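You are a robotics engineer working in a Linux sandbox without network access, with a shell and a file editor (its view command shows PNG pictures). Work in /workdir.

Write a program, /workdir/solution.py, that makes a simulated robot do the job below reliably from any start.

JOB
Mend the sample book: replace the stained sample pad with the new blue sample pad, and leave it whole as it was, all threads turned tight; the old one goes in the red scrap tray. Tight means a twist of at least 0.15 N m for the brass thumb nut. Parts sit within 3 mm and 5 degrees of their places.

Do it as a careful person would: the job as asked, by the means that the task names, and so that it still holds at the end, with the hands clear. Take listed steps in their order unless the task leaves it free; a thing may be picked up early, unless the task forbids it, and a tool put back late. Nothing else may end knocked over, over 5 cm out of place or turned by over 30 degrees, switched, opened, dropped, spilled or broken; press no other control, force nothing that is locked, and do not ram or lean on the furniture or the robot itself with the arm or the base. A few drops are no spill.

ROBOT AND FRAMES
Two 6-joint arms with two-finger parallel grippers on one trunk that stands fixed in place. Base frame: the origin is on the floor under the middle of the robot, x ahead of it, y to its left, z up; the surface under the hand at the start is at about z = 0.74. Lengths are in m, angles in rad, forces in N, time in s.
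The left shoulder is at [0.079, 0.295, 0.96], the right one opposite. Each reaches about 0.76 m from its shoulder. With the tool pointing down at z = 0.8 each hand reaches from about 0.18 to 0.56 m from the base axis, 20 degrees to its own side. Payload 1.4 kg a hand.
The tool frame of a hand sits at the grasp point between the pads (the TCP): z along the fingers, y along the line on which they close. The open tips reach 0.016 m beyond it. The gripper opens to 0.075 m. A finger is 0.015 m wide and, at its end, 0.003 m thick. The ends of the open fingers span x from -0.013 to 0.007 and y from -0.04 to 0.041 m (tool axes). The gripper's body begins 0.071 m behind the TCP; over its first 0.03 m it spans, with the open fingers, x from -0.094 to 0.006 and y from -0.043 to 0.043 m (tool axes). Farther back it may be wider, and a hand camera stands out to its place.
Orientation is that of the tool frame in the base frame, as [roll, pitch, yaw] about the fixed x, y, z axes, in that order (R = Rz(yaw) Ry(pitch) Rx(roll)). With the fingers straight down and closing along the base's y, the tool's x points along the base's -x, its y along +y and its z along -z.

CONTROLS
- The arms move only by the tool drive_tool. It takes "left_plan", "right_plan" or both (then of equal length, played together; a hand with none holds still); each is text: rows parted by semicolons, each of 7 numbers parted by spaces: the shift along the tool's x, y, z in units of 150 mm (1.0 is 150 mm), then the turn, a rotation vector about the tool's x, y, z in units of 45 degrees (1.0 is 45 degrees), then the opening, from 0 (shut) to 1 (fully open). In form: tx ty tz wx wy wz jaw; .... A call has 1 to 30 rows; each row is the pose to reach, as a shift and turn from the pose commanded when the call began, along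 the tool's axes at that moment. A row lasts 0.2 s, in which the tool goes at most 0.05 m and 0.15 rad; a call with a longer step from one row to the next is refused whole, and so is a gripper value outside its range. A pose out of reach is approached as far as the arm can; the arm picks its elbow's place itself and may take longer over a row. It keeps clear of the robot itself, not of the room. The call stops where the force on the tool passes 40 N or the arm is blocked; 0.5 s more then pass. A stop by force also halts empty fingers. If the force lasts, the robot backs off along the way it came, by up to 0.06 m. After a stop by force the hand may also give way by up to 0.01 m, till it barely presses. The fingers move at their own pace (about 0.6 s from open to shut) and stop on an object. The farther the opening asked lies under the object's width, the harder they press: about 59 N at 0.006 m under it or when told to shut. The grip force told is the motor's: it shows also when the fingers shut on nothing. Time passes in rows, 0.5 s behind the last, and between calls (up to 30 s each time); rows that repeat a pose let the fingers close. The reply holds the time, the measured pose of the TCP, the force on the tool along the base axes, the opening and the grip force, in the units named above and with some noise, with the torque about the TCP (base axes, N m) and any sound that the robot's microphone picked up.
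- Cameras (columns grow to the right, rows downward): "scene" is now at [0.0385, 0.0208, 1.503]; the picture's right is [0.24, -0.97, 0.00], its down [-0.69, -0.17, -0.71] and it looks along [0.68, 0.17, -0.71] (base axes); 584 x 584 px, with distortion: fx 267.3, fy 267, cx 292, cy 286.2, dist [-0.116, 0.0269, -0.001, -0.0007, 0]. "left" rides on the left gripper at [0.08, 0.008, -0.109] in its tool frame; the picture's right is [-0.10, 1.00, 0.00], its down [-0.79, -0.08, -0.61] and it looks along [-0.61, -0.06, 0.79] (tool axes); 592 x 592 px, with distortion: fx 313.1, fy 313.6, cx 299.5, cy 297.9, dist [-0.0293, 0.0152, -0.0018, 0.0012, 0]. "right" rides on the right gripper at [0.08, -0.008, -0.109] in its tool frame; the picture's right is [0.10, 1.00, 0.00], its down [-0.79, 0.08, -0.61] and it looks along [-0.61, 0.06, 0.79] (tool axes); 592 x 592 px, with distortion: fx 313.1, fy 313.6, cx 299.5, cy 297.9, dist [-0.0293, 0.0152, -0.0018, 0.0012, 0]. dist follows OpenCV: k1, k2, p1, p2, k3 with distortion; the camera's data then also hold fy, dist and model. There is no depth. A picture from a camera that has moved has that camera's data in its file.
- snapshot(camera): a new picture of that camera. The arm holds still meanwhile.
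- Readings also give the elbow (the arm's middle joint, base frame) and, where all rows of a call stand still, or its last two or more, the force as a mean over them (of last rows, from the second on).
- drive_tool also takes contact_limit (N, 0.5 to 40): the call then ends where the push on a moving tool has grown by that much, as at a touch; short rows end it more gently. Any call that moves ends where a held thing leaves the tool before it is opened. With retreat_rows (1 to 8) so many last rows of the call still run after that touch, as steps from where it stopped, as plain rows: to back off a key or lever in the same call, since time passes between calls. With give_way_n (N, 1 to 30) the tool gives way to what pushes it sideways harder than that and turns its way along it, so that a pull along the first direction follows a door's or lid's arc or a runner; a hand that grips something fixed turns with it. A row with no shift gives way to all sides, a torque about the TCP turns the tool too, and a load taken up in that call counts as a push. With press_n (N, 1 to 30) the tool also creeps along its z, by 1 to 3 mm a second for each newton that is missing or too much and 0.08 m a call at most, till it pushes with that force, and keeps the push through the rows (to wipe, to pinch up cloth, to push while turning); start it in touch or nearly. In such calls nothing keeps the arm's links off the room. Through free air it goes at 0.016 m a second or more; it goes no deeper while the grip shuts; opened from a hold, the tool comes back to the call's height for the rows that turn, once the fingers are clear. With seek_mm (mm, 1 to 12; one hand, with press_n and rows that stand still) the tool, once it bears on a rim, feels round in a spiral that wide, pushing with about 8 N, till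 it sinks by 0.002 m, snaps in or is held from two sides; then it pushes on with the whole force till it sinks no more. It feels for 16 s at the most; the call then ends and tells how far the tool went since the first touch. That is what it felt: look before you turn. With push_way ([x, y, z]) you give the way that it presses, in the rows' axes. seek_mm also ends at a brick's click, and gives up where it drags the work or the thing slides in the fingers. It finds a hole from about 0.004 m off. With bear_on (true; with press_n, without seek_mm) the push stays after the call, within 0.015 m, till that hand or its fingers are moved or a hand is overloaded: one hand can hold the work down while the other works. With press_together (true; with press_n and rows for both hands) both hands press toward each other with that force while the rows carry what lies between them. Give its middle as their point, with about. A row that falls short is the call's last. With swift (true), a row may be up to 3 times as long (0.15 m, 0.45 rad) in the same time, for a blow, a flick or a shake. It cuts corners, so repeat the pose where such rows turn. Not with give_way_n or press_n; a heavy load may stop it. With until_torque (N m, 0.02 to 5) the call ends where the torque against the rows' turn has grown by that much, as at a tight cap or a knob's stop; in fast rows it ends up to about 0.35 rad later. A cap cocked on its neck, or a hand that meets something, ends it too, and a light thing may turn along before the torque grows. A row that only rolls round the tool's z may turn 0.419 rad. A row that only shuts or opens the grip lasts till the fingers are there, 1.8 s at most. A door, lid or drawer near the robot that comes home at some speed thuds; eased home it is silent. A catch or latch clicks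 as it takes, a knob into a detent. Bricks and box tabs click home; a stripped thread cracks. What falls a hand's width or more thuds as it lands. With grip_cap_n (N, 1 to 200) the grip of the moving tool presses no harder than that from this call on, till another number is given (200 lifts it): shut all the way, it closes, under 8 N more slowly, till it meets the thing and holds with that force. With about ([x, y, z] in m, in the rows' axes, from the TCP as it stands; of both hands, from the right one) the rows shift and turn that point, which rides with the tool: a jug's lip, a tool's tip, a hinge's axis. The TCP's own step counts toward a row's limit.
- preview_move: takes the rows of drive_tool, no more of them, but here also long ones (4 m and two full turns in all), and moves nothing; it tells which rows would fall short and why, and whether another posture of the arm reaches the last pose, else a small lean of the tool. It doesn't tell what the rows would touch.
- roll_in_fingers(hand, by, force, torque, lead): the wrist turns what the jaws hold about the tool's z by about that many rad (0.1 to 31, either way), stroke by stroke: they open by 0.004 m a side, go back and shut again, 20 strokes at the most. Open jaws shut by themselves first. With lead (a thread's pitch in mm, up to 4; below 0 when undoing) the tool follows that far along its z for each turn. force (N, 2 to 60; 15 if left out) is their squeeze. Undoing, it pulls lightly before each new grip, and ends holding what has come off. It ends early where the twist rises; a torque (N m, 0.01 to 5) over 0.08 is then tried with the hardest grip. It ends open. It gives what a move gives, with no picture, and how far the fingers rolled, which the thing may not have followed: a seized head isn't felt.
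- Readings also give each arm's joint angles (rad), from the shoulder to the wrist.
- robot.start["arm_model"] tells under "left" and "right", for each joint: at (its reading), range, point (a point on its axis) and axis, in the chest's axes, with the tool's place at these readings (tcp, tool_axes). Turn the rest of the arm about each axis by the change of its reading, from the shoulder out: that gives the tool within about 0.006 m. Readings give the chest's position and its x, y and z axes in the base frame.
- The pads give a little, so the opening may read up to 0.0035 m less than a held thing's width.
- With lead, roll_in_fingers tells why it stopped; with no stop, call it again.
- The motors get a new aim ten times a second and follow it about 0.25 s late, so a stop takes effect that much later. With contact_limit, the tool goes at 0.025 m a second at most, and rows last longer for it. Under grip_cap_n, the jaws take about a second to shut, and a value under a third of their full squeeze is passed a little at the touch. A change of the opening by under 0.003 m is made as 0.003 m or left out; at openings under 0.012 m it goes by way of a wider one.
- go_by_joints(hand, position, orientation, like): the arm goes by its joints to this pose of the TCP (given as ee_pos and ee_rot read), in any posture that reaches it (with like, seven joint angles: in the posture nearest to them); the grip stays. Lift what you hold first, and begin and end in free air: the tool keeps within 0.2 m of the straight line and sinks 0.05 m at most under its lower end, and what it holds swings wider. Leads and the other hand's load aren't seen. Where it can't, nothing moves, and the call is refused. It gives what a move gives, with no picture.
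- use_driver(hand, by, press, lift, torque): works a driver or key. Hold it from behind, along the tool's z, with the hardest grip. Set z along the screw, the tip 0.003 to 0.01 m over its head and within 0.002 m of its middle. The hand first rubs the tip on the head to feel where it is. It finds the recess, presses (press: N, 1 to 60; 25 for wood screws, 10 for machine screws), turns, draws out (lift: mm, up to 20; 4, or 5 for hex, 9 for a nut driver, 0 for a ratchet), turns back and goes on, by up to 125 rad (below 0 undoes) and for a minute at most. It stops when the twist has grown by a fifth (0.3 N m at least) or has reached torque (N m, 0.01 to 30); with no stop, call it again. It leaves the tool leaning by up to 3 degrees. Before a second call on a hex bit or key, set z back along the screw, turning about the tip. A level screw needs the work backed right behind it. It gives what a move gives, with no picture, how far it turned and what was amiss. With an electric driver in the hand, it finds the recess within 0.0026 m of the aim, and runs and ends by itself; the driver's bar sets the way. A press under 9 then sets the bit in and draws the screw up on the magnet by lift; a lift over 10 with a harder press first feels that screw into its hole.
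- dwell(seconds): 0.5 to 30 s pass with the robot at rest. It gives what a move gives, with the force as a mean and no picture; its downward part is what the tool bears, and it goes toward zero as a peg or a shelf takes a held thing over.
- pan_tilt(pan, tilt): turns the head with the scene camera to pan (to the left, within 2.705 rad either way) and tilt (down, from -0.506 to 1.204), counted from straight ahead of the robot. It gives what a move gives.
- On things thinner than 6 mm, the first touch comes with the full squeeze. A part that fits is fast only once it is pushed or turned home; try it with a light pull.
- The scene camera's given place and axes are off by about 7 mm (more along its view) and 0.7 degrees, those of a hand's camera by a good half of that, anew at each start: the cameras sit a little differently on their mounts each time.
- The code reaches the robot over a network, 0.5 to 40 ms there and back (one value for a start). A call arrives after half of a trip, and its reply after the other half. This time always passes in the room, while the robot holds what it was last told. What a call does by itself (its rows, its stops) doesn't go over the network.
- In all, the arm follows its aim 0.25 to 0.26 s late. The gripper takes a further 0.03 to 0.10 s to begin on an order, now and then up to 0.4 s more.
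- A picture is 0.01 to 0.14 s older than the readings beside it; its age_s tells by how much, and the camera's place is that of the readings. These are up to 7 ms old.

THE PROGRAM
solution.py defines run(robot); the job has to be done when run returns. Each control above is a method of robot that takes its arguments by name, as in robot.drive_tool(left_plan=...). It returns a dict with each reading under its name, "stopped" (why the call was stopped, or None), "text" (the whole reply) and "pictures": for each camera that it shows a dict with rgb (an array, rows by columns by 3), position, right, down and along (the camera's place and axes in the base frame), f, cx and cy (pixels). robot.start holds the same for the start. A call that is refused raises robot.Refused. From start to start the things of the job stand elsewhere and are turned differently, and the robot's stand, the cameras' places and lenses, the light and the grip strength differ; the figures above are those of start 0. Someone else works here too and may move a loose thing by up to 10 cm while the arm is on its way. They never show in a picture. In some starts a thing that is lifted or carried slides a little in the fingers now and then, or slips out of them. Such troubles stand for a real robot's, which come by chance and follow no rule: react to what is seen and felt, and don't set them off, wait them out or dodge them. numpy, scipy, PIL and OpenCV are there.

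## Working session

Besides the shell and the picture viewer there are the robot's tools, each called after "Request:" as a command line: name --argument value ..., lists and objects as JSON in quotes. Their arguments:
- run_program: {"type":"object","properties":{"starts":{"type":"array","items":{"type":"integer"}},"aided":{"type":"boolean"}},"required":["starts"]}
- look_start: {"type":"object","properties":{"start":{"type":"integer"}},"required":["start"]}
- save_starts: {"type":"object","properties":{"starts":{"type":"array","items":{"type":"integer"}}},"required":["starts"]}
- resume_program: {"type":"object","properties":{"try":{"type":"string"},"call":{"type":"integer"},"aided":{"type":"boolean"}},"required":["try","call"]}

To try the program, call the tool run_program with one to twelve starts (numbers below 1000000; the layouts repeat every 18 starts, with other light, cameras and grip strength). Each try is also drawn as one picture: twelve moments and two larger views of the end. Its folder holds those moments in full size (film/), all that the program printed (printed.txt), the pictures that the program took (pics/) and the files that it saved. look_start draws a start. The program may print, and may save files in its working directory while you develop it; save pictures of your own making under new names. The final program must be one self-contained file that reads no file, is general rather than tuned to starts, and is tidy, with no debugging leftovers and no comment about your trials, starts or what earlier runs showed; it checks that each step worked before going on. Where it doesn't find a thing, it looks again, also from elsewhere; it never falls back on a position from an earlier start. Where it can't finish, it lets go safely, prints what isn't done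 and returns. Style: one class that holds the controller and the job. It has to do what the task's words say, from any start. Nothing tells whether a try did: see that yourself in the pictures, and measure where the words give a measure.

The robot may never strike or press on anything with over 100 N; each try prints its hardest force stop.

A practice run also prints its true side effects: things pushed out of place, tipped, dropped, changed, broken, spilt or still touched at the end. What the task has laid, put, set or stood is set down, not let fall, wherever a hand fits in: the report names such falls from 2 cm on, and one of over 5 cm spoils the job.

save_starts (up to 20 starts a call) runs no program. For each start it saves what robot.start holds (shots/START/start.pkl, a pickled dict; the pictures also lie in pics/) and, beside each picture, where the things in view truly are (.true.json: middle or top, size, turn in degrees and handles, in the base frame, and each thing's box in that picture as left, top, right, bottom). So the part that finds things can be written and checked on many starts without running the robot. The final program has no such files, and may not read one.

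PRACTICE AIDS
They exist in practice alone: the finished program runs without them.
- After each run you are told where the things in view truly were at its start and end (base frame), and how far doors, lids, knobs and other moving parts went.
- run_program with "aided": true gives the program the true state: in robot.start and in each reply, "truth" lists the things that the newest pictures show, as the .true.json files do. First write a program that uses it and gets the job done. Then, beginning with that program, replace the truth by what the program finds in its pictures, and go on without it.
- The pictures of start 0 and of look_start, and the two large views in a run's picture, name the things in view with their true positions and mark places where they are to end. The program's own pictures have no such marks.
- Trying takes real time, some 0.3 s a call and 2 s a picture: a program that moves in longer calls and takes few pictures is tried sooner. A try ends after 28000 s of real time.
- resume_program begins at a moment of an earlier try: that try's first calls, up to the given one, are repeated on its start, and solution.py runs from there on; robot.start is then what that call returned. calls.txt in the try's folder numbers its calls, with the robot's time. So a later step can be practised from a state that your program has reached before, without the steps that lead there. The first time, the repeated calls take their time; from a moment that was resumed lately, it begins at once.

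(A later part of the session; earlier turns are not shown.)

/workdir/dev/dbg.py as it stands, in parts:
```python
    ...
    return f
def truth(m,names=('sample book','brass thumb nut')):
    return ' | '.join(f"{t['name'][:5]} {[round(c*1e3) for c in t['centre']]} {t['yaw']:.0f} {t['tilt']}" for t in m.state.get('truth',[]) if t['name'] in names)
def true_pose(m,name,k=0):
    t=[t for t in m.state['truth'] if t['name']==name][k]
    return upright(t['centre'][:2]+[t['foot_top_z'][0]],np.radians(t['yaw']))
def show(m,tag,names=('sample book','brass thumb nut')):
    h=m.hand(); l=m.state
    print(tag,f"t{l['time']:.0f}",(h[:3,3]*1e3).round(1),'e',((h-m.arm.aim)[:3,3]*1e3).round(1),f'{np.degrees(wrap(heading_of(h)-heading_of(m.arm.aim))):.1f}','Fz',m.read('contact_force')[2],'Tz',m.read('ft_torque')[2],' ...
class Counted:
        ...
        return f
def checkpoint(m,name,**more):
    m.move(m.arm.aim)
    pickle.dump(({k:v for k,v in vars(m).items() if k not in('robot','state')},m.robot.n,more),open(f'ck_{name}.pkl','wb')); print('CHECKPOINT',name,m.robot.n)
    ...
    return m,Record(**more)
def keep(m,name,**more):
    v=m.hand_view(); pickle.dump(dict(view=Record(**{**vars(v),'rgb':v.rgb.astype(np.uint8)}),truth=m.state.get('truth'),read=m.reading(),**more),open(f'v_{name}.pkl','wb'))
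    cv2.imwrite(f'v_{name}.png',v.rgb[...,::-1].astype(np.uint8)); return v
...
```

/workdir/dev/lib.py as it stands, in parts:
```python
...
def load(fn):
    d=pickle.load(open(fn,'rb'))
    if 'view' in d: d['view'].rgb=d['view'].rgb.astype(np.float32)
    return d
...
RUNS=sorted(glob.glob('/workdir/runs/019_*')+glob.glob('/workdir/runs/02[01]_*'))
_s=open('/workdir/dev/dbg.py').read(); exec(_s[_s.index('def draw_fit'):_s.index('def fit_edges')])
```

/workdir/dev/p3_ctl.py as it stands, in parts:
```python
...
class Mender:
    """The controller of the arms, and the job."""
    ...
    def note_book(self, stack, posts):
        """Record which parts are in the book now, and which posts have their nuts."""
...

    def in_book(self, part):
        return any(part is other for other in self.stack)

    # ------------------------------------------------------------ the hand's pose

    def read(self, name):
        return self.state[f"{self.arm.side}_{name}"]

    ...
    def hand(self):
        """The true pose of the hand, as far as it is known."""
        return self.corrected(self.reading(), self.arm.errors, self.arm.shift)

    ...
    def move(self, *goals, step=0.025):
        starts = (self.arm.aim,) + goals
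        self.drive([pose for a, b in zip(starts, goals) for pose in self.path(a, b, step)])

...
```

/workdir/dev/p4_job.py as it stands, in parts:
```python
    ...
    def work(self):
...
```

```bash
                raise Setback(f"the {self.held.name} doesn't go down on the posts")

    # ------------------------------------------------------------ the nuts

    def grip_nut(self, post, rise, roll, force):
        """Grip the nut on a post with the wrist rolled; return the nut's pose."""
        foot = frame(POSTS[post] + (0, 0, NUT_SEAT + rise))
        heading = self.bearing(self.book.pose @ foot) + roll - yaw_of(self.book.pose)
        grip = foot @ hand_pose((0, 0, self.nuts[post].hold + TIP), heading) @ frame(OFF_TIP)
        if norm((self.book.pose @ grip - self.arm.aim)[:3, 3]) < 0.02:
            self.move(self.book.pose @ grip)
        self.close_on(self.book, grip, 2 * NUT_RADIUS, force)
        return self.book.pose @ foot

    def roll_nut(self, by, drift=(0, 0, 0)):
        """Turn the gripped nut, following its thread; return the twist that the wrist puts out."""
        start, count = self.arm.aim, int(np.ceil(abs(by) / 0.125))
        axis = apply(start, -np.array(OFF_TIP))
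        self.drive([upright(axis + share * np.add(drift, (0, 0, LEAD * by)), share * by) @ frame(-axis) @ start
                    for share in np.arange(1, count + 1) / count])
        lag = joints_for(self.arm, self.arm.sent)[0] - joints_for(self.arm, self.reading())[0]
        return np.sign(by) * STIFFNESS[5] * lag[5]

    def spin_nut(self, post, by):
        """Turn a loose nut by a whole stroke, leading the book back toward the bench meanwhile."""
        drift = apply(self.bench, POSTS[post]) - apply(levelled(self.book.pose, TABLE), POSTS[post])
        before = self.hand() @ frame(-np.array(OFF_TIP))
        effort = self.roll_nut(by, 0.8 * drift.clip(-0.005, 0.005))
        self.book.pose = shifted(self.book.pose, (self.hand() @ frame(-np.array(OFF_TIP)) - before)[:3, 3] * (1, 1, 0))
        show(self, f'   spin {effort:.3f}')  #DBG

    def unscrew(self, post):
        """Turn a nut off its post and lay it on the table. Pressing on it keeps the book from turning along."""
        self.fetch_book()
        for push in (18, 25, 32):
            self.grip_nut(post, 0, -SWING, 200)
            self.bear_down(push)
            for _ in range(10):
                effort = self.roll_nut(0.12)
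                show(self, f'   break {effort:.3f}')  #DBG
            self.bear_down(0)
            self.let_go()
            self.track(self.book)
            break
        for stroke in range(13):
            foot = self.grip_nut(post, min(THREAD, LEAD * 2 * SWING * stroke), -SWING, 30)
            load = inv(self.hand()) @ foot
            self.spin_nut(post, 2 * SWING)
            if stroke < 12:
                self.let_go()
        self.take_up(self.nuts[post], self.hand() @ load)
        self.note_book(self.stack, self.posts - {post})
        self.lift_off()
        self.put_aside()
        self.find(self.nuts[post])

    def start_nut(self, post):
        """Set a nut on the cover, where its place is seen exactly, and from there on its post."""
        nut, book = self.nuts[post], self.book
        self.fetch_book()
        rests = [levelled(book.pose, TABLE) @ upright((0, 0.012, NUT_SEAT), yaw) for yaw in np.arange(8) * np.pi / 4]
        grip, rest = self.plan_carry(nut, lambda: rests)
        self.pick(nut, grip)
        self.set_down(rest, book)
        heading = yaw_of(book.pose) + (0 if post else np.pi)
        grip = hand_pose((0, 0, nut.hold + TIP), heading - yaw_of(nut.pose)) @ frame(OFF_TIP)
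        self.close_on(nut, grip, 2 * NUT_RADIUS)
        view = self.hand_view()
        self.track(book, view)
        nut.pose = levelled(nut.pose, (book.pose @ frame((0, 0.012, NUT_SEAT)))[2, 3])
        self.track(nut, view)
        floor = nut.pose[2, 3]
        self.held, self.load, nut.pose = nut, inv(view.hand) @ nut.pose, None
        print('   nut in hand', self.load[:3, 3] * 1e3, floor)  #DBG
        self.move(raised(self.arm.aim, 0.018), step=0.004)
        for peck in range(16):
            miss = 0.0006 * np.sqrt(peck) * np.array([np.cos(2.4 * peck), np.sin(2.4 * peck), 0])
            goal = np.r_[apply(book.pose, POSTS[post] + (0, 0, POST_TOP) + miss)[:2], floor + 0.0105]
            pose = shifted(self.arm.aim, goal - (self.arm.aim @ self.load)[:3, 3])
            self.move(at_height(self.arm.aim, pose[2, 3] + 0.005), raised(pose, 0.005), pose, step=0.006)
            self.settle(pose, (0.0003, 0.0003, 0.0012), 8)
            show(self, f'   hover {(self.hand() - pose)[:3, 3] * 1e3}')  #DBG
            start, axis = self.arm.aim, (self.arm.aim @ self.load)[:3, 3]
            depth = start[2, 3] - pose[2, 3] + 0.009
            self.drive([upright(axis - (0, 0, depth * min(1, beat / 10)), 0.06 * np.sin(beat * np.pi / 3.5))
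                        @ frame(-axis) @ start for beat in range(1, 15)])
            height = (self.hand() @ self.load)[2, 3] - floor
            show(self, f'   peck {peck} {height * 1e3:.1f} {(self.hand() - pose)[:2, 3] * 1e3}')  #DBG
            if height < 0.0062:
                break
        else:
            raise Setback("the thumb nut doesn't go on its post")
        self.let_go()
        self.screwed[post] = 0.0
        self.note_book(self.stack, self.posts | {post})

    def screw_down(self, post):
        """Spin a nut down, and tighten it while pressing on it."""
        while self.screwed[post] < 4.5 * 2 * np.pi:
            self.grip_nut(post, THREAD - LEAD * self.screwed[post], SWING, 30)
            self.screwed[post] += 2 * SWING
            self.spin_nut(post, -2 * SWING)
            self.let_go()
        efforts = []
        for _ in range(14):
            self.grip_nut(post, max(0, THREAD - LEAD * self.screwed[post]), SWING, 200)
            self.bear_down(20)
            for _ in range(17):
                efforts.append(self.roll_nut(-0.2))
                self.screwed[post] += 0.2
                show(self, f'   tighten {self.screwed[post]:.1f} {efforts[-1]:.3f}')  #DBG
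                if efforts[-1] > 0.4:
                    self.tight.add(post)
                    break
            self.roll_nut(efforts[-1] / STIFFNESS[5])
            self.bear_down(0)
            self.let_go()
            if post in self.tight:
                return
        raise Setback("the thumb nut doesn't get tight")

    # ------------------------------------------------------------ the job

    def tray_spots(self):
        """Poses of a pad on the tray's floor, the roomiest first."""
        tray, corners = self.tray, corners_of(self.old)
        poses = [levelled(tray.pose, TABLE) @ upright((x, y, TRAY_WALL), yaw) for x, y, yaw in product(
            np.linspace(-0.06, 0.06, 9), np.linspace(-0.042, 0.042, 7), np.arange(24) * np.pi / 12)]
        rooms = [(TRAY[:2] - np.abs(apply(inv(tray.pose) @ pose, corners)[:, :2])).min() - TRAY_WALL for pose in poses]
        return [poses[index] for index in np.argsort(rooms)[::-1] if rooms[index] > 0.008]

    def scrap(self):
        """Lay the stained pad in the tray, with the arm that is nearer to it."""
        if self.tray.pose is None:
            self.find(self.tray)
        self.use(self.right if self.tray.pose[1, 3] < 0.02 else self.left)
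        if not self.arm.calibrated:
            self.find(self.old)
            self.calibrate_joints(self.old)
        self.find(self.tray)
        grip, goal = self.plan_carry(self.old, self.tray_spots)
        self.pick(self.old, grip)
        self.set_down(goal, self.tray)
        self.find(self.tray)
        keep(self, 'tray')  #DBG
        self.scrapped = True

    def get_ready(self):
        for self.arm in (self.right, self.left):
            self.park()
            self.calibrate_mount()
        self.find(self.book)
        self.calibrate_joints(self.book)
        views = self.survey()
        for thing in (self.tray, self.board, self.new):
            thing.pose = next((match.pose for match in self.matches_in(views, thing)), None)
        self.fetch_book()
        self.calibrate_joints(self.book)

    def work(self):
        if self.bench is None:
            self.get_ready()
        if not self.in_book(self.new):
            while self.posts:
                self.unscrew(max(self.posts))
            while self.in_book(self.old):
                self.take_off(self.stack[-1])
            if not self.scrapped:
                self.scrap()
            self.put_on(self.new)
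        if not self.in_book(self.cover):
            self.put_on(self.cover)
        for post in (0, 1):
            if post not in self.posts:
                self.start_nut(post)
            if post not in self.tight:
                self.screw_down(post)
        self.return_book()
        self.park()

E
sed -i 's/cover_edges(top) if top == NUT_SEAT else/cover_edges(top) if top > NUT_SEAT - 0.001 else/' dev/p2_vis.py
python3 -c "import cloudpickle" ; python3 -c "import dill"
```

```text
Traceback (most recent call last):
  File "<string>", line 1, in <module>
    import cloudpickle
ModuleNotFoundError: No module named 'cloudpickle'
Traceback (most recent call last):
  File "<string>", line 1, in <module>
    import dill
ModuleNotFoundError: No module named 'dill'
```

```bash
cd /workdir; python3 - <<'E'
import re
for f in ('dev/p3_ctl.py','dev/p4_job.py'):
    s=open(f).read()
    s=s.replace('''    def in_book(self, part):
        return any(part is other for other in self.stack)

''','')
    s=re.sub(r'not self\.in_book\(([\w.]+)\)',r'\1 not in self.stack',s); s=re.sub(r'self\.in_book\(([\w.]+)\)',r'\1 in self.stack',s)
    open(f,'w').write(s)
s=open('dev/dbg.py').read()
a=s.index('def checkpoint'); b=s.index('def keep')
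s=s[:a]+'''SIMPLE=('load','free','home','bench','screwed','tight','scrapped','left','right')
def checkpoint(m,name):
    m.move(m.arm.aim); ix=lambda t:[o is t for o in m.things+[m.green]].index(True)
    pickle.dump(dict(start=m._start,simple={k:getattr(m,k) for k in SIMPLE},poses=[t.pose for t in m.things],stack=[ix(t) for t in m.stack],posts=m.posts,side=m.arm.side,n=m.robot.n),open(f'ck_{m.robot.n}.pkl','wb')); print('CHECKPOINT',name,m.robot.n,f"t{m.state['time']:.0f}")
def restore(robot,run,n):
    d=pickle.load(open(f'/workdir/runs/{run}/ck_{n}.pkl','rb'))
    m=Mender(Record(start=d['start'])); m._start=d['start']; vars(m).update(d['simple']); m.arm=getattr(m,d['side'])
    m.note_book([(m.things+[m.green])[i] for i in d['stack']],d['posts'])
    for t,p in zip(m.things,d['poses']): t.pose=p
    m.robot=Counted(robot); m.robot.n=n; m.state=robot.start
    return m
def _wrap(name,ck):
    f=getattr(Mender,name)
    def g(m,*a,**k):
        tag=name+' '+' '.join(str(getattr(x,'name',x)) for x in a if isinstance(x,(int,Record)))
        if ck and not m.held: checkpoint(m,tag)
        else: print(' >',tag,m.robot.n)
        return f(m,*a,**k)
    setattr(Mender,name,g)
for _k in 'unscrew take_off scrap put_on start_nut screw_down return_book'.split(): _wrap(_k,True)
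for _k in 'find survey slide_book pick set_down rake calibrate_joints lift_off'.split(): _wrap(_k,False)
_sj=Mender.set_jaws
def set_jaws(m,o,*a):
    _sj(m,o,*a); show(m,'   shut' if o==0 else '   open')
Mender.set_jaws=set_jaws
'''+s[b:]
a=s.index('def truth'); b=s.index('def true_pose')
s=s[:a]+'''def truth(m,names=None):
    T=sorted([t for t in m.state.get('truth',[]) if 'centre' in t and t['name'][:5] not in('green',) and t['name'][:6]!='red sa'],key=lambda t:norm(t['centre']-m.hand()[:3,3]+[0,0,.012]))[:1]
    T+=[t for t in m.state.get('truth',[]) if t['name']=='sample book']
    return ' | '.join(f"{t['name'][:5]} {[round(c*1e3) for c in t['centre']]} {t['yaw']:.0f} {t['tilt']}" for t in T)
'''+s[b:]
open('dev/dbg.py','w').write(s)
E
cat > dev/exp.py <<'E'
RESUME=None
def run(robot):
    sys.stdout=open('log.txt','w',buffering=1)
    if RESUME and 'arm_model' not in robot.start or RESUME and robot.start['time']>0: m=restore(robot,*RESUME)
    else: m=Mender(Counted(robot)); m._start=robot.start
    try: m.work()
    except Exception:
        import traceback; traceback.print_exc(file=sys.stdout); keep(m,'end')
E
cat > dev/mk.sh <<'E'
cd /workdir; cat dev/p1_geom.py dev/p2_vis.py dev/p2b_find.py dev/p3_ctl.py dev/p4_job.py dev/dbg.py dev/exp.py > solution.py
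[ -n "$1" ] && sed -i "s/^RESUME=None/RESUME=('$1',$2)/" solution.py
python3 -c "import ast;ast.parse(open('solution.py').read())"
E
sh dev/mk.sh
```

```text
(no output)
```

Request:
run_program --starts '[9]' --aided true

```text
start 9: the program ran to its end; ended at 828 s after 577 calls; force stops 0; side effects: sample cover is still touched; picture: runs/022_start9/film.png
truly, at the start (base frame, m): sample book middle [0.557, 0.114, 0.77], turned -125.0 degrees; red sample pad middle [0.557, 0.114, 0.754], turned -125.0 degrees; green sample pad middle [0.557, 0.114, 0.766], turned -125.0 degrees; blue sample pad middle [0.494, 0.287, 0.758], turned -83.0 degrees; front cover middle [0.557, 0.114, 0.788], turned -125.0 degrees; brass thumb nut middle [0.599, 0.145, 0.799], turned -125.0 degrees; brass thumb nut middle [0.542, 0.063, 0.799], turned -125.0 degrees; stained sample pad middle [0.557, 0.114, 0.778], turned -125.0 degrees; scrap tray top [0.499, -0.152, 0.744], turned -117.0 degrees; red scrap tray middle [0.499, -0.152, 0.755], turned -117.0 degrees; spare pad board middle [0.484, 0.386, 0.746], turned -90.0 degrees
truly, at the end (base frame, m): sample book middle [0.378, 0.116, 0.77], turned -119.0 degrees; red sample pad middle [0.379, 0.116, 0.754], turned -119.0 degrees; green sample pad middle [0.379, 0.116, 0.766], turned -119.0 degrees; blue sample pad middle [0.494, 0.287, 0.758], turned -83.0 degrees; front cover middle [0.378, 0.117, 0.815], turned -120.0 degrees; brass thumb nut middle [0.368, 0.305, 0.747], turned -85.0 degrees; brass thumb nut middle [0.332, 0.355, 0.747], turned 148.0 degrees; stained sample pad middle [0.378, 0.116, 0.778], turned -119.0 degrees; scrap tray top [0.499, -0.152, 0.744], turned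 -117.0 degrees; spare pad board middle [0.484, 0.386, 0.746], turned -90.0 degrees; red scrap tray middle [0.499, -0.152, 0.755], turned -117.0 degrees; sample book leaflet middle [0.791, 0.086, 0.873], turned -86.0 degrees
```

```bash
cd /workdir; cut -c1-190 runs/022_start9/log.txt | head -70; wc -l runs/022_start9/log.txt; tail -20 runs/022_start9/log.txt | cut -c1-190
```

```text
    fit001 finger share 0.80 n 34 at [ 5.8 -0.8 -3.4] -0.1 moved [ 5.8 -0.8 -3.4] [ 0.3 -0.2 -0.1]
    fit002 finger share 0.96 n 40 at [ 2.3 -0.3 -3. ] 0.1 moved [ 2.3 -0.3 -3. ] [-0.  -0.   0.1]
 > find book 4
 > survey  4
    fit003 book share 0.25 n 16 at [696.6  25.5 741.8] -100.6 moved [12.6 -0.1  1.8] [ 1.9  5.4 -4.7]
    fit004 book share 0.82 n 63 at [557.4 113.6 737.8] -124.0 moved [ 5.  16.  -2.2] [-1. -0. -4.]
 > calibrate_joints book 16
    fit005 book share 0.75 n 58 at [555.1 114.8 739.5] -124.2 moved [ 0.3 -2.6  1.7] [-0.3  1.1 -0.2]
    fit006 book share 0.85 n 66 at [556.6 114.2 738. ] -123.6 moved [-0.  -1.   0.2] [-0.2 -0.1  0.4]
    fit007 book share 0.76 n 37 at [557.  115.2 737.2] -124.1 moved [-1.1 -1.2 -0.6] [-0.3  0.4 -0.1]
    fit008 book share 0.79 n 63 at [558.8 112.5 737.6] -124.0 moved [ 0.1  1.8 -0.2] [ 0.1 -0.4  0. ]
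    fit009 book share 0.72 n 63 at [559.1 115.9 738.3] -123.9 moved [-2.8  0.2  0.5] [0.3 0.2 0.1]
    fit010 book share 0.84 n 46 at [557.2 118.8 736.6] -123.8 moved [-4.3 -3.  -1.3] [-0.5  0.1  0.2]
calib 6 [-0.01 -1.07  1.63 -1.65 -0.63 -1.26] [-0.0001  0.0008 -0.0004 -0.0001  0.0028 -0.0211] 19.924296786358216
 > survey  28
 > find book 38
    fit011 book share 0.28 n 17 at [736.5 232.2 740.8] -108.7 moved [3.3 2.1 0.8] [-0.7 -0.1  3.3]
    fit012 book share 0.13 n 8 at [720.5  75.2 740.7] -103.1 moved [-3.1 -0.   0.7] [ 0.2 -0.2  0.9]
    fit013 book share 0.85 n 67 at [560.7 110.7 740.1] -125.5 moved [0.6 1.6 0.1] [ 0.  -0.2 -0.2]
 > slide_book  41
    fit014 book share 0.86 n 48 at [561.2 114.4 742.8] -125.4 moved [-3.3 -1.8  2.8] [-0.3  0.1  0.1]
    fit015 book share 0.83 n 54 at [561.6 115.1 743.1] -125.2 moved [-0.8 -0.1  3.1] [-0.2  0.1  0.2]
   shut t90 [559.2 112.6 788.9] e [-0.2  0.1 -1.5] -0.0 Fz -0.1 Tz -0.01 o 0.0574 33.7   stain [557, 114, 778] -125 0 | sampl [557, 114, 770] -125 0
   open t101 [374.  110.6 787.4] e [-1.  -1.   0.1] -0.2 Fz -0.2 Tz 0.0 o 0.075 0.0   stain [376, 110, 778] -120 0 | sampl [376, 110, 770] -120 0
 > find book 57
    fit016 book share 0.25 n 16 at [737.3 237.  740.3] -106.6 moved [-2.8  3.2  0.3] [-0.9  0.5 -2.6]
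    fit017 book share 0.18 n 10 at [728.3  77.6 742. ] -107.1 moved [-0.2  6.9  2. ] [-0.   0.2 -3.1]
    fit018 book share 0.01 n 1 at [563.5 114.4 743.6] -125.7 moved [-0.6  2.   0.6] [-0.   0.  -0.6]
 > survey  60
    fit019 book share 0.82 n 65 at [376.3 109.1 738.7] -120.5 moved [-0.3  2.5 -1.3] [-0.3 -0.3 -0.5]
 > calibrate_joints book 72
    fit020 book share 0.80 n 46 at [373.8 108.7 738.3] -120.5 moved [ 1.5 -2.  -0.4] [-0.4 -0.  -0. ]
    fit021 book share 0.78 n 69 at [376.  108.3 737.2] -120.2 moved [ 0.8  0.1 -1.5] [ 0.3 -0.   0.3]
    fit022 book share 0.83 n 66 at [376.5 109.4 739. ] -120.4 moved [-0.3 -0.   0.3] [0. 0. 0.]
    fit023 book share 0.83 n 66 at [376.8 109.2 737.4] -120.3 moved [-0.3  0.3 -1.3] [0.2 0.1 0.1]
    fit024 book share 0.78 n 60 at [377.6 111.5 737.8] -120.4 moved [-2.8 -0.1 -0.9] [0.2 0.1 0.1]
    fit025 book share 0.81 n 46 at [375.1 112.3 737.2] -120.3 moved [-2.2 -2.7 -1.5] [-0.5 -0.1  0.2]
calib 6 [ 0.   -0.62  0.94 -1.56 -0.44 -1.2 ] [-0.0026  0.0004  0.0016  0.0003  0.0007  0.0035] 17.175532052859182
CHECKPOINT unscrew 1 85 t154
 > find book 85
    fit026 book share 0.81 n 65 at [376.9 108.6 740.4] -120.5 moved [3.3 1.9 0.4] [-0.2 -0.  -0.5]
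    fit027 book share 0.81 n 64 at [376.9 108.6 740.4] -120.5 moved [-0.2 -0.1  0.4] [-0.2 -0.  -0.2]
    fit028 book share 0.82 n 51 at [374.7 106.7 741. ] -120.5 moved [ 2.7 -0.9  1. ] [ 0.4 -0.3  0. ]
    fit029 book share 0.81 n 33 at [373.6 106.4 740.3] -120.3 moved [ 0.9 -0.8  0.3] [-0.  -0.6  0.2]
   shut t167 [365.5  58.  812.4] e [1.9 0.5 2.6] 0.0 Fz 2.7 Tz -0.04 o 0.0232 58.8   brass [365, 58, 799] -120 0 | sampl [376, 110, 770] -120 0
   break 0.235 t170 [364.2  58.9 810.3] e [0.8 1.2 0.5] -1.1 Fz 17.4 Tz -0.11 o 0.0232 58.5   brass [365, 58, 799] -114 0 | sampl [376, 110, 770] -120 0
   break 0.145 t171 [363.1  57.9 810.4] e [-0.  -0.   0.6] -0.9 Fz 17.9 Tz -0.21 o 0.0232 59.2   brass [365, 58, 799] -107 0 | sampl [376, 110, 770] -120 0
   break 0.151 t172 [363.1  57.9 810.5] e [ 0.4 -0.2  0.6] -1.0 Fz 18.8 Tz -0.21 o 0.0232 58.8   brass [365, 58, 799] -101 0 | sampl [376, 109, 770] -120 0
   break 0.110 t173 [363.8  59.  810.3] e [1.4 0.7 0.4] -0.6 Fz 16.6 Tz -0.13 o 0.0232 58.8   brass [365, 58, 799] -94 0 | sampl [376, 109, 770] -120 0
   break 0.164 t173 [363.7  59.3 810.2] e [1.6 1.  0.3] -0.9 Fz 16.5 Tz -0.13 o 0.0232 58.9   brass [365, 58, 799] -87 0 | sampl [376, 109, 770] -120 0
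   break 0.135 t174 [363.5  59.1 810.1] e [1.7 0.8 0.2] -0.8 Fz 16.4 Tz -0.14 o 0.0232 59.1   brass [365, 58, 799] -80 0 | sampl [376, 109, 770] -120 0
   break 0.140 t175 [362.8  58.  810.4] e [ 1.4 -0.4  0.5] -0.9 Fz 14.1 Tz -0.13 o 0.0232 58.7   brass [365, 58, 799] -73 0 | sampl [376, 109, 770] -120 0
   break 0.119 t176 [363.7  59.1 810.5] e [2.7 0.8 0.5] -0.6 Fz 16.5 Tz -0.14 o 0.0232 59.2   brass [365, 58, 799] -66 0 | sampl [376, 109, 770] -120 0
   break 0.179 t176 [363.8  59.1 810.5] e [3.1 0.9 0.5] -0.9 Fz 20.0 Tz -0.15 o 0.0232 59.2   brass [365, 58, 799] -60 0 | sampl [376, 109, 770] -120 0
   break 0.129 t177 [363.3  58.4 810.5] e [3.  0.3 0.5] -0.8 Fz 16.6 Tz -0.15 o 0.0232 59.7   brass [365, 58, 799] -53 0 | sampl [376, 109, 770] -120 0
   open t181 [363.5  58.7 812.6] e [0.3 1.1 0.6] -0.1 Fz -0.6 Tz -0.03 o 0.0442 0.1   brass [365, 58, 799] -52 0 | sampl [376, 109, 770] -120 0
    fit030 book share 0.74 n 31 at [376.  106.4 741.2] -120.1 moved [-1.2  2.1  1.2] [-0.3 -0.6  0.2]
    fit031 book share 0.87 n 50 at [373.7 106.4 740.8] -120.3 moved [ 1.2 -2.   0.8] [ 0.1 -0.5 -0.2]
    fit032 book share 0.84 n 34 at [373.2 106.2 741. ] -120.0 moved [ 0.4 -0.3  1. ] [-0.1 -0.6  0.2]
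   shut t188 [364.2  57.4 814. ] e [-0.9  1.7 -3. ] 0.0 Fz 0.4 Tz 0.02 o 0.0238 28.9   brass [365, 58, 799] -52 0 | sampl [376, 109, 770] -120 0
   spin 0.111 t194 [363.9  56.8 814.4] e [-1.1  1.8 -3. ] -0.6 Fz 0.1 Tz -0.17 o 0.0238 28.1   brass [364, 57, 799] 140 0 | sampl [374, 108, 770] -120 0
   open t197 [362.6  56.6 813.5] e [-1.3 -0.2  0.1] -0.8 Fz -0.3 Tz 0.02 o 0.0448 0.0   brass [363, 57, 799] 140 0 | sampl [374, 108, 770] -120 0
    fit033 book share 0.82 n 36 at [373.  105.6 741. ] -120.3 moved [ 5.8 -0.8  1. ] [ 0.  -0.7 -0.2]
    fit034 book share 0.83 n 34 at [372.3 105.6 741. ] -120.4 moved [ 0.4 -0.7  1. ] [-0.  -0.6 -0.1]
   shut t208 [363.7  56.4 815.9] e [-1.9  1.8 -1.6] 0.0 Fz 0.2 Tz -0.13 o 0.0238 27.7   brass [364, 57, 799] 140 0 | sampl [375, 108, 770] -120 0
   spin 0.117 t214 [362.   55.  816.2] e [-3.9  1.1 -1.8] -0.9 Fz -0.1 Tz -0.05 o 0.0238 27.9   brass [362, 56, 800] -26 0 | sampl [374, 107, 770] -120 0
   open t216 [361.3  54.5 815.7] e [-0.7 -0.5  0.5] -0.4 Fz 0.0 Tz -0.03 o 0.0448 0.0   brass [362, 56, 800] -25 0 | sampl [374, 107, 770] -120 0
    fit035 book share 0.84 n 36 at [371.5 103.8 740.9] -120.6 moved [5.7 0.1 0.9] [ 0.  -0.6 -0.2]
    fit036 book share 0.83 n 34 at [371.8 104.8 740.2] -120.3 moved [-1.  -0.2  0.2] [ 0.  -0.7  0.3]
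   shut t228 [361.1  55.8 814.7] e [ 0.1  1.1 -1.6] -0.0 Fz 0.0 Tz 0.04 o 0.0235 28.8   brass [361, 57, 800] -26 0 | sampl [373, 108, 770] -121 0
273 runs/022_start9/log.txt
Traceback (most recent call last):
  File "solution.py", line 1414, in run
    try: m.work()
         ~~~~~~^^
  File "solution.py", line 1321, in work
    self.take_off(self.stack[-1])
    ~~~~~~~~~~~~~^^^^^^^^^^^^^^^^
  File "solution.py", line 1393, in g
    return f(m,*a,**k)
  File "solution.py", line 1106, in take_off
    self.lift_off()
    ~~~~~~~~~~~~~^^
  File "solution.py", line 1393, in g
    return f(m,*a,**k)
  File "solution.py", line 1114, in lift_off
    self.track(self.book, self.view_past_load())
    ~~~~~~~~~~^^^^^^^^^^^^^^^^^^^^^^^^^^^^^^^^^^
  File "solution.py", line 784, in track
    raise Setback(f"the {thing.name} isn't where it was")
<run_path>.Setback: the book isn't where it was
```

```bash
cd /workdir && ls && ls dev && wc -l dev/*.py && cat dev/mk.sh && cat dev/p1_geom.py
```

```text
dev
pics
runs
shots
solution.py
start0
dbg.py
exp.py
exp_dis.py
exp_ins.py
fits.py
lay.py
lib.py
mk.sh
mont.py
old
p1_geom.py
p2_vis.py
p2b_find.py
p3_ctl.py
p4_job.py
   74 dev/dbg.py
    8 dev/exp.py
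   66 dev/exp_dis.py
   62 dev/exp_ins.py
   16 dev/fits.py
   27 dev/lay.py
   20 dev/lib.py
   18 dev/mont.py
  163 dev/p1_geom.py
  284 dev/p2_vis.py
  113 dev/p2b_find.py
  475 dev/p3_ctl.py
  299 dev/p4_job.py
 1625 total
cd /workdir; cat dev/p1_geom.py dev/p2_vis.py dev/p2b_find.py dev/p3_ctl.py dev/p4_job.py dev/dbg.py dev/exp.py > solution.py
[ -n "$1" ] && sed -i "s/^RESUME=None/RESUME=('$1',$2)/" solution.py
python3 -c "import ast;ast.parse(open('solution.py').read())"
"""Mend the sample book: swap its stained pad for the new blue one.

The left arm does the work. The scene camera tells roughly where things lie; the
hand camera, calibrated against the fingers and the book, places them exactly by
fitting their edges. The arm is soft, so it presses by aiming beyond what it touches.

Poses are 4 x 4 matrices. The frame of a thing sits in the middle of its underside,
with x along its length and, for the parts of the book, +y toward the posts.
"""
from collections import namedtuple
from itertools import combinations, islice, product
from types import SimpleNamespace as Record

import cv2
import numpy as np
from numpy.linalg import inv, norm
from scipy.optimize import least_squares
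from scipy.spatial.transform import Rotation

TABLE = 0.74
OPEN = 0.075                        # the widest opening of the jaws
TIP = 0.016                         # how far the fingertips reach beyond the TCP
OFF_TIP = (0.003, 0, 0)             # from the middle of the fingers' pads to the TCP
CAMERA_BOX = ((0, -0.035, -0.16), (0.097, 0.035, -0.096))
STIFFNESS = np.array([80, 80, 80, 10, 10, 10])      # of the joints, in N m per rad
COVER = (0.075, 0.029, 0.008)       # half length, half width, thickness
PAD = (0.074, 0.028, 0.012)
TRAY = (0.12, 0.085, 0.03)
TRAY_WALL = 0.004
BOARD = (0.1, 0.05, 0.012)
STRIPE = 0.011                      # where a pad's plain binding strip begins
PAD_SEAT = 0.032                    # heights in the book
COVER_SEAT = 0.044
NUT_SEAT = 0.052
POST_TOP = 0.060
POSTS = np.array([[-0.05, 0.016, 0.0], [0.05, 0.016, 0.0]])
NUT_RADIUS, NUT_HEIGHT = 0.0121, 0.014
THREAD = 0.005                      # how far a nut travels on its post
LEAD = 0.0008 / (2 * np.pi)         # and how far for each rad
SWING = 1.7                         # a stroke rolls the wrist this far to either side
# A finger's outline as its camera sees it (tool axes, y counted from the pad).
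FINGER = np.array([[-40.2, 1.3, -21.9], [-18.9, -0.1, 1.8], [-6.7, 0, 16], [3.9, 0, 16],
                   [4.1, 2.7, 16], [4.5, 7.3, -11.4], [4.7, 14.3, -28.75]]) / 1000
PLAIN, LIGHT, DARK, YELLOW, BLUE, RUDDY = range(6)  # kinds of edge, by what lies on their inner side
PIECE = 8                           # points in one piece of an edge
AREA = ((0.15, 0.85), (-0.45, 0.8)) # the part of the room that is searched and mapped
CELL = 0.004
# Colours: ranges of pinkness, warmth and lightness, counted from the table's.
MAT = ((-0.1, 0.02), (-0.4, 0.2), (-3, 0.5))
WOOD = ((0.2, 0.36), (0.05, 0.7), (-3, 0.2))
LABEL = ((0.07, 0.18), (-0.15, 0.25), (0.2, 3))
NAVY = ((0.1, 0.28), (-1.2, -0.14), (-3, 3))
OCHRE = ((0.0, 0.16), (0.25, 0.9), (-3, 3))
GREEN = ((-0.7, -0.1), (-0.3, 0.3), (-3, 3))
BRASS = ((-0.5, -0.03), (0.35, 2), (-3, 3))
RED = ((0.45, 1.5), (-0.1, 1.2), (-3, 3))
Patch = namedtuple("Patch", "half y0 y1 z colour")     # a level rectangle of one colour on a thing


# ---------------------------------------------------------------- poses

def frame(place=(0, 0, 0), turn=(0, 0, 0)):
    pose = np.eye(4)
    pose[:3, :3] = cv2.Rodrigues(np.array(turn, float))[0]
    pose[:3, 3] = place
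    return pose


def upright(place, yaw):
    return frame(place, (0, 0, yaw))


def shifted(pose, by):
    return frame(by) @ pose


def raised(pose, by):
    return shifted(pose, (0, 0, by))


def at_height(pose, z):
    return raised(pose, z - pose[2, 3])


def levelled(pose, z=None):
    return upright((*pose[:2, 3], pose[2, 3] if z is None else z), yaw_of(pose))


def apart(a, b):
    return norm((a - b)[:2, 3])


def apply(pose, points):
    return np.asarray(points, float) @ pose[:3, :3].T + pose[:3, 3]


def twist(pose):
    return np.r_[pose[:3, 3], Rotation.from_matrix(pose[:3, :3]).as_rotvec()]


def yaw_of(pose):
    return np.arctan2(pose[1, 0], pose[0, 0])


def tilt_of(pose):
    return np.arccos(np.clip(pose[2, 2], -1, 1))


def wrap(angle):
    return (angle + np.pi) % (2 * np.pi) - np.pi


def hand_pose(place, heading, pitch=0.0):
    """Fingers down, the camera looking toward heading; pitch swings them that way."""
    return upright(place, heading) @ frame(turn=(0, np.pi - pitch, 0))


def heading_of(hand):
    return np.arctan2(-hand[0, 1], hand[1, 1])


# ---------------------------------------------------------------- the arm's geometry

def arm_geometry(start, side):
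    """Axes, lengths and limits of an arm in the base frame, the joints of both counted the same way round."""
    model, used = start["arm_model"][side], [0, 1, 3, 4, 5, 6]
    signs = np.ones(6) if side == "left" else np.array([-1, 1, 1, 1, -1, -1])
    chest = np.array(start["chest position"])
    points, axes = np.array(model["point"])[used] + chest, np.array(model["axis"])[used] * signs[:, None]
    tool = frame(model["tcp"] + chest, Rotation.from_matrix(np.array(model["tool_axes"]).T).as_rotvec())
    wrist = points[5] + axes[5] * ((points[4] - points[5]) @ axes[5])
    arm = Record(side=side, points=points, axes=axes, at=np.array(model["at"])[used] * signs, tool=tool,
                 limits=np.sort(np.array(model["range"])[used] * signs[:, None]), wrist=apply(inv(tool), wrist),
                 base=np.r_[points[0, :2], points[1, 2]], out=norm((points[1] - points[0])[:2]),
                 upper=norm(points[2] - points[1]), fore=norm(points[3] - points[2]),
                 link=norm(wrist - points[3]), zero=np.zeros(6))
    arm.zero = arm.at - joints_for(arm, tool)[0]
    return arm


def tool_for(arm, joints):
    pose = np.eye(4)
    for point, axis, angle in zip(arm.points, arm.axes, joints - arm.at):
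        pose = pose @ frame(point, axis * angle) @ frame(-point)
    return pose @ arm.tool


def joints_for(arm, tool):
    """The joint angles for a tool pose, and the reach that is left over."""
    wrist = apply(tool, arm.wrist) - arm.base
    bearing = np.arctan2(wrist[1], wrist[0])
    axes = upright((0, 0, 0), -bearing)[:3, :3] @ tool[:3, :3]
    slope = np.pi - np.arctan2(axes[0, 2], -axes[2, 2])
    out = norm(wrist[:2]) - arm.out - arm.link * np.sin(slope)
    up = wrist[2] - arm.link * np.cos(slope)
    span = np.hypot(out, up)
    elbow = np.arccos(np.clip((span ** 2 - arm.upper ** 2 - arm.fore ** 2) / (2 * arm.upper * arm.fore), -1, 1))
    shoulder = np.arctan2(out, up) - np.arctan2(arm.fore * np.sin(elbow), arm.upper + arm.fore * np.cos(elbow))
    joints = [-bearing, shoulder, elbow, slope - shoulder - elbow,
              np.arcsin(np.clip(axes[1, 2], -1, 1)), np.arctan2(-axes[1, 0], axes[1, 1])]
    return joints + arm.zero, arm.upper + arm.fore - span
```

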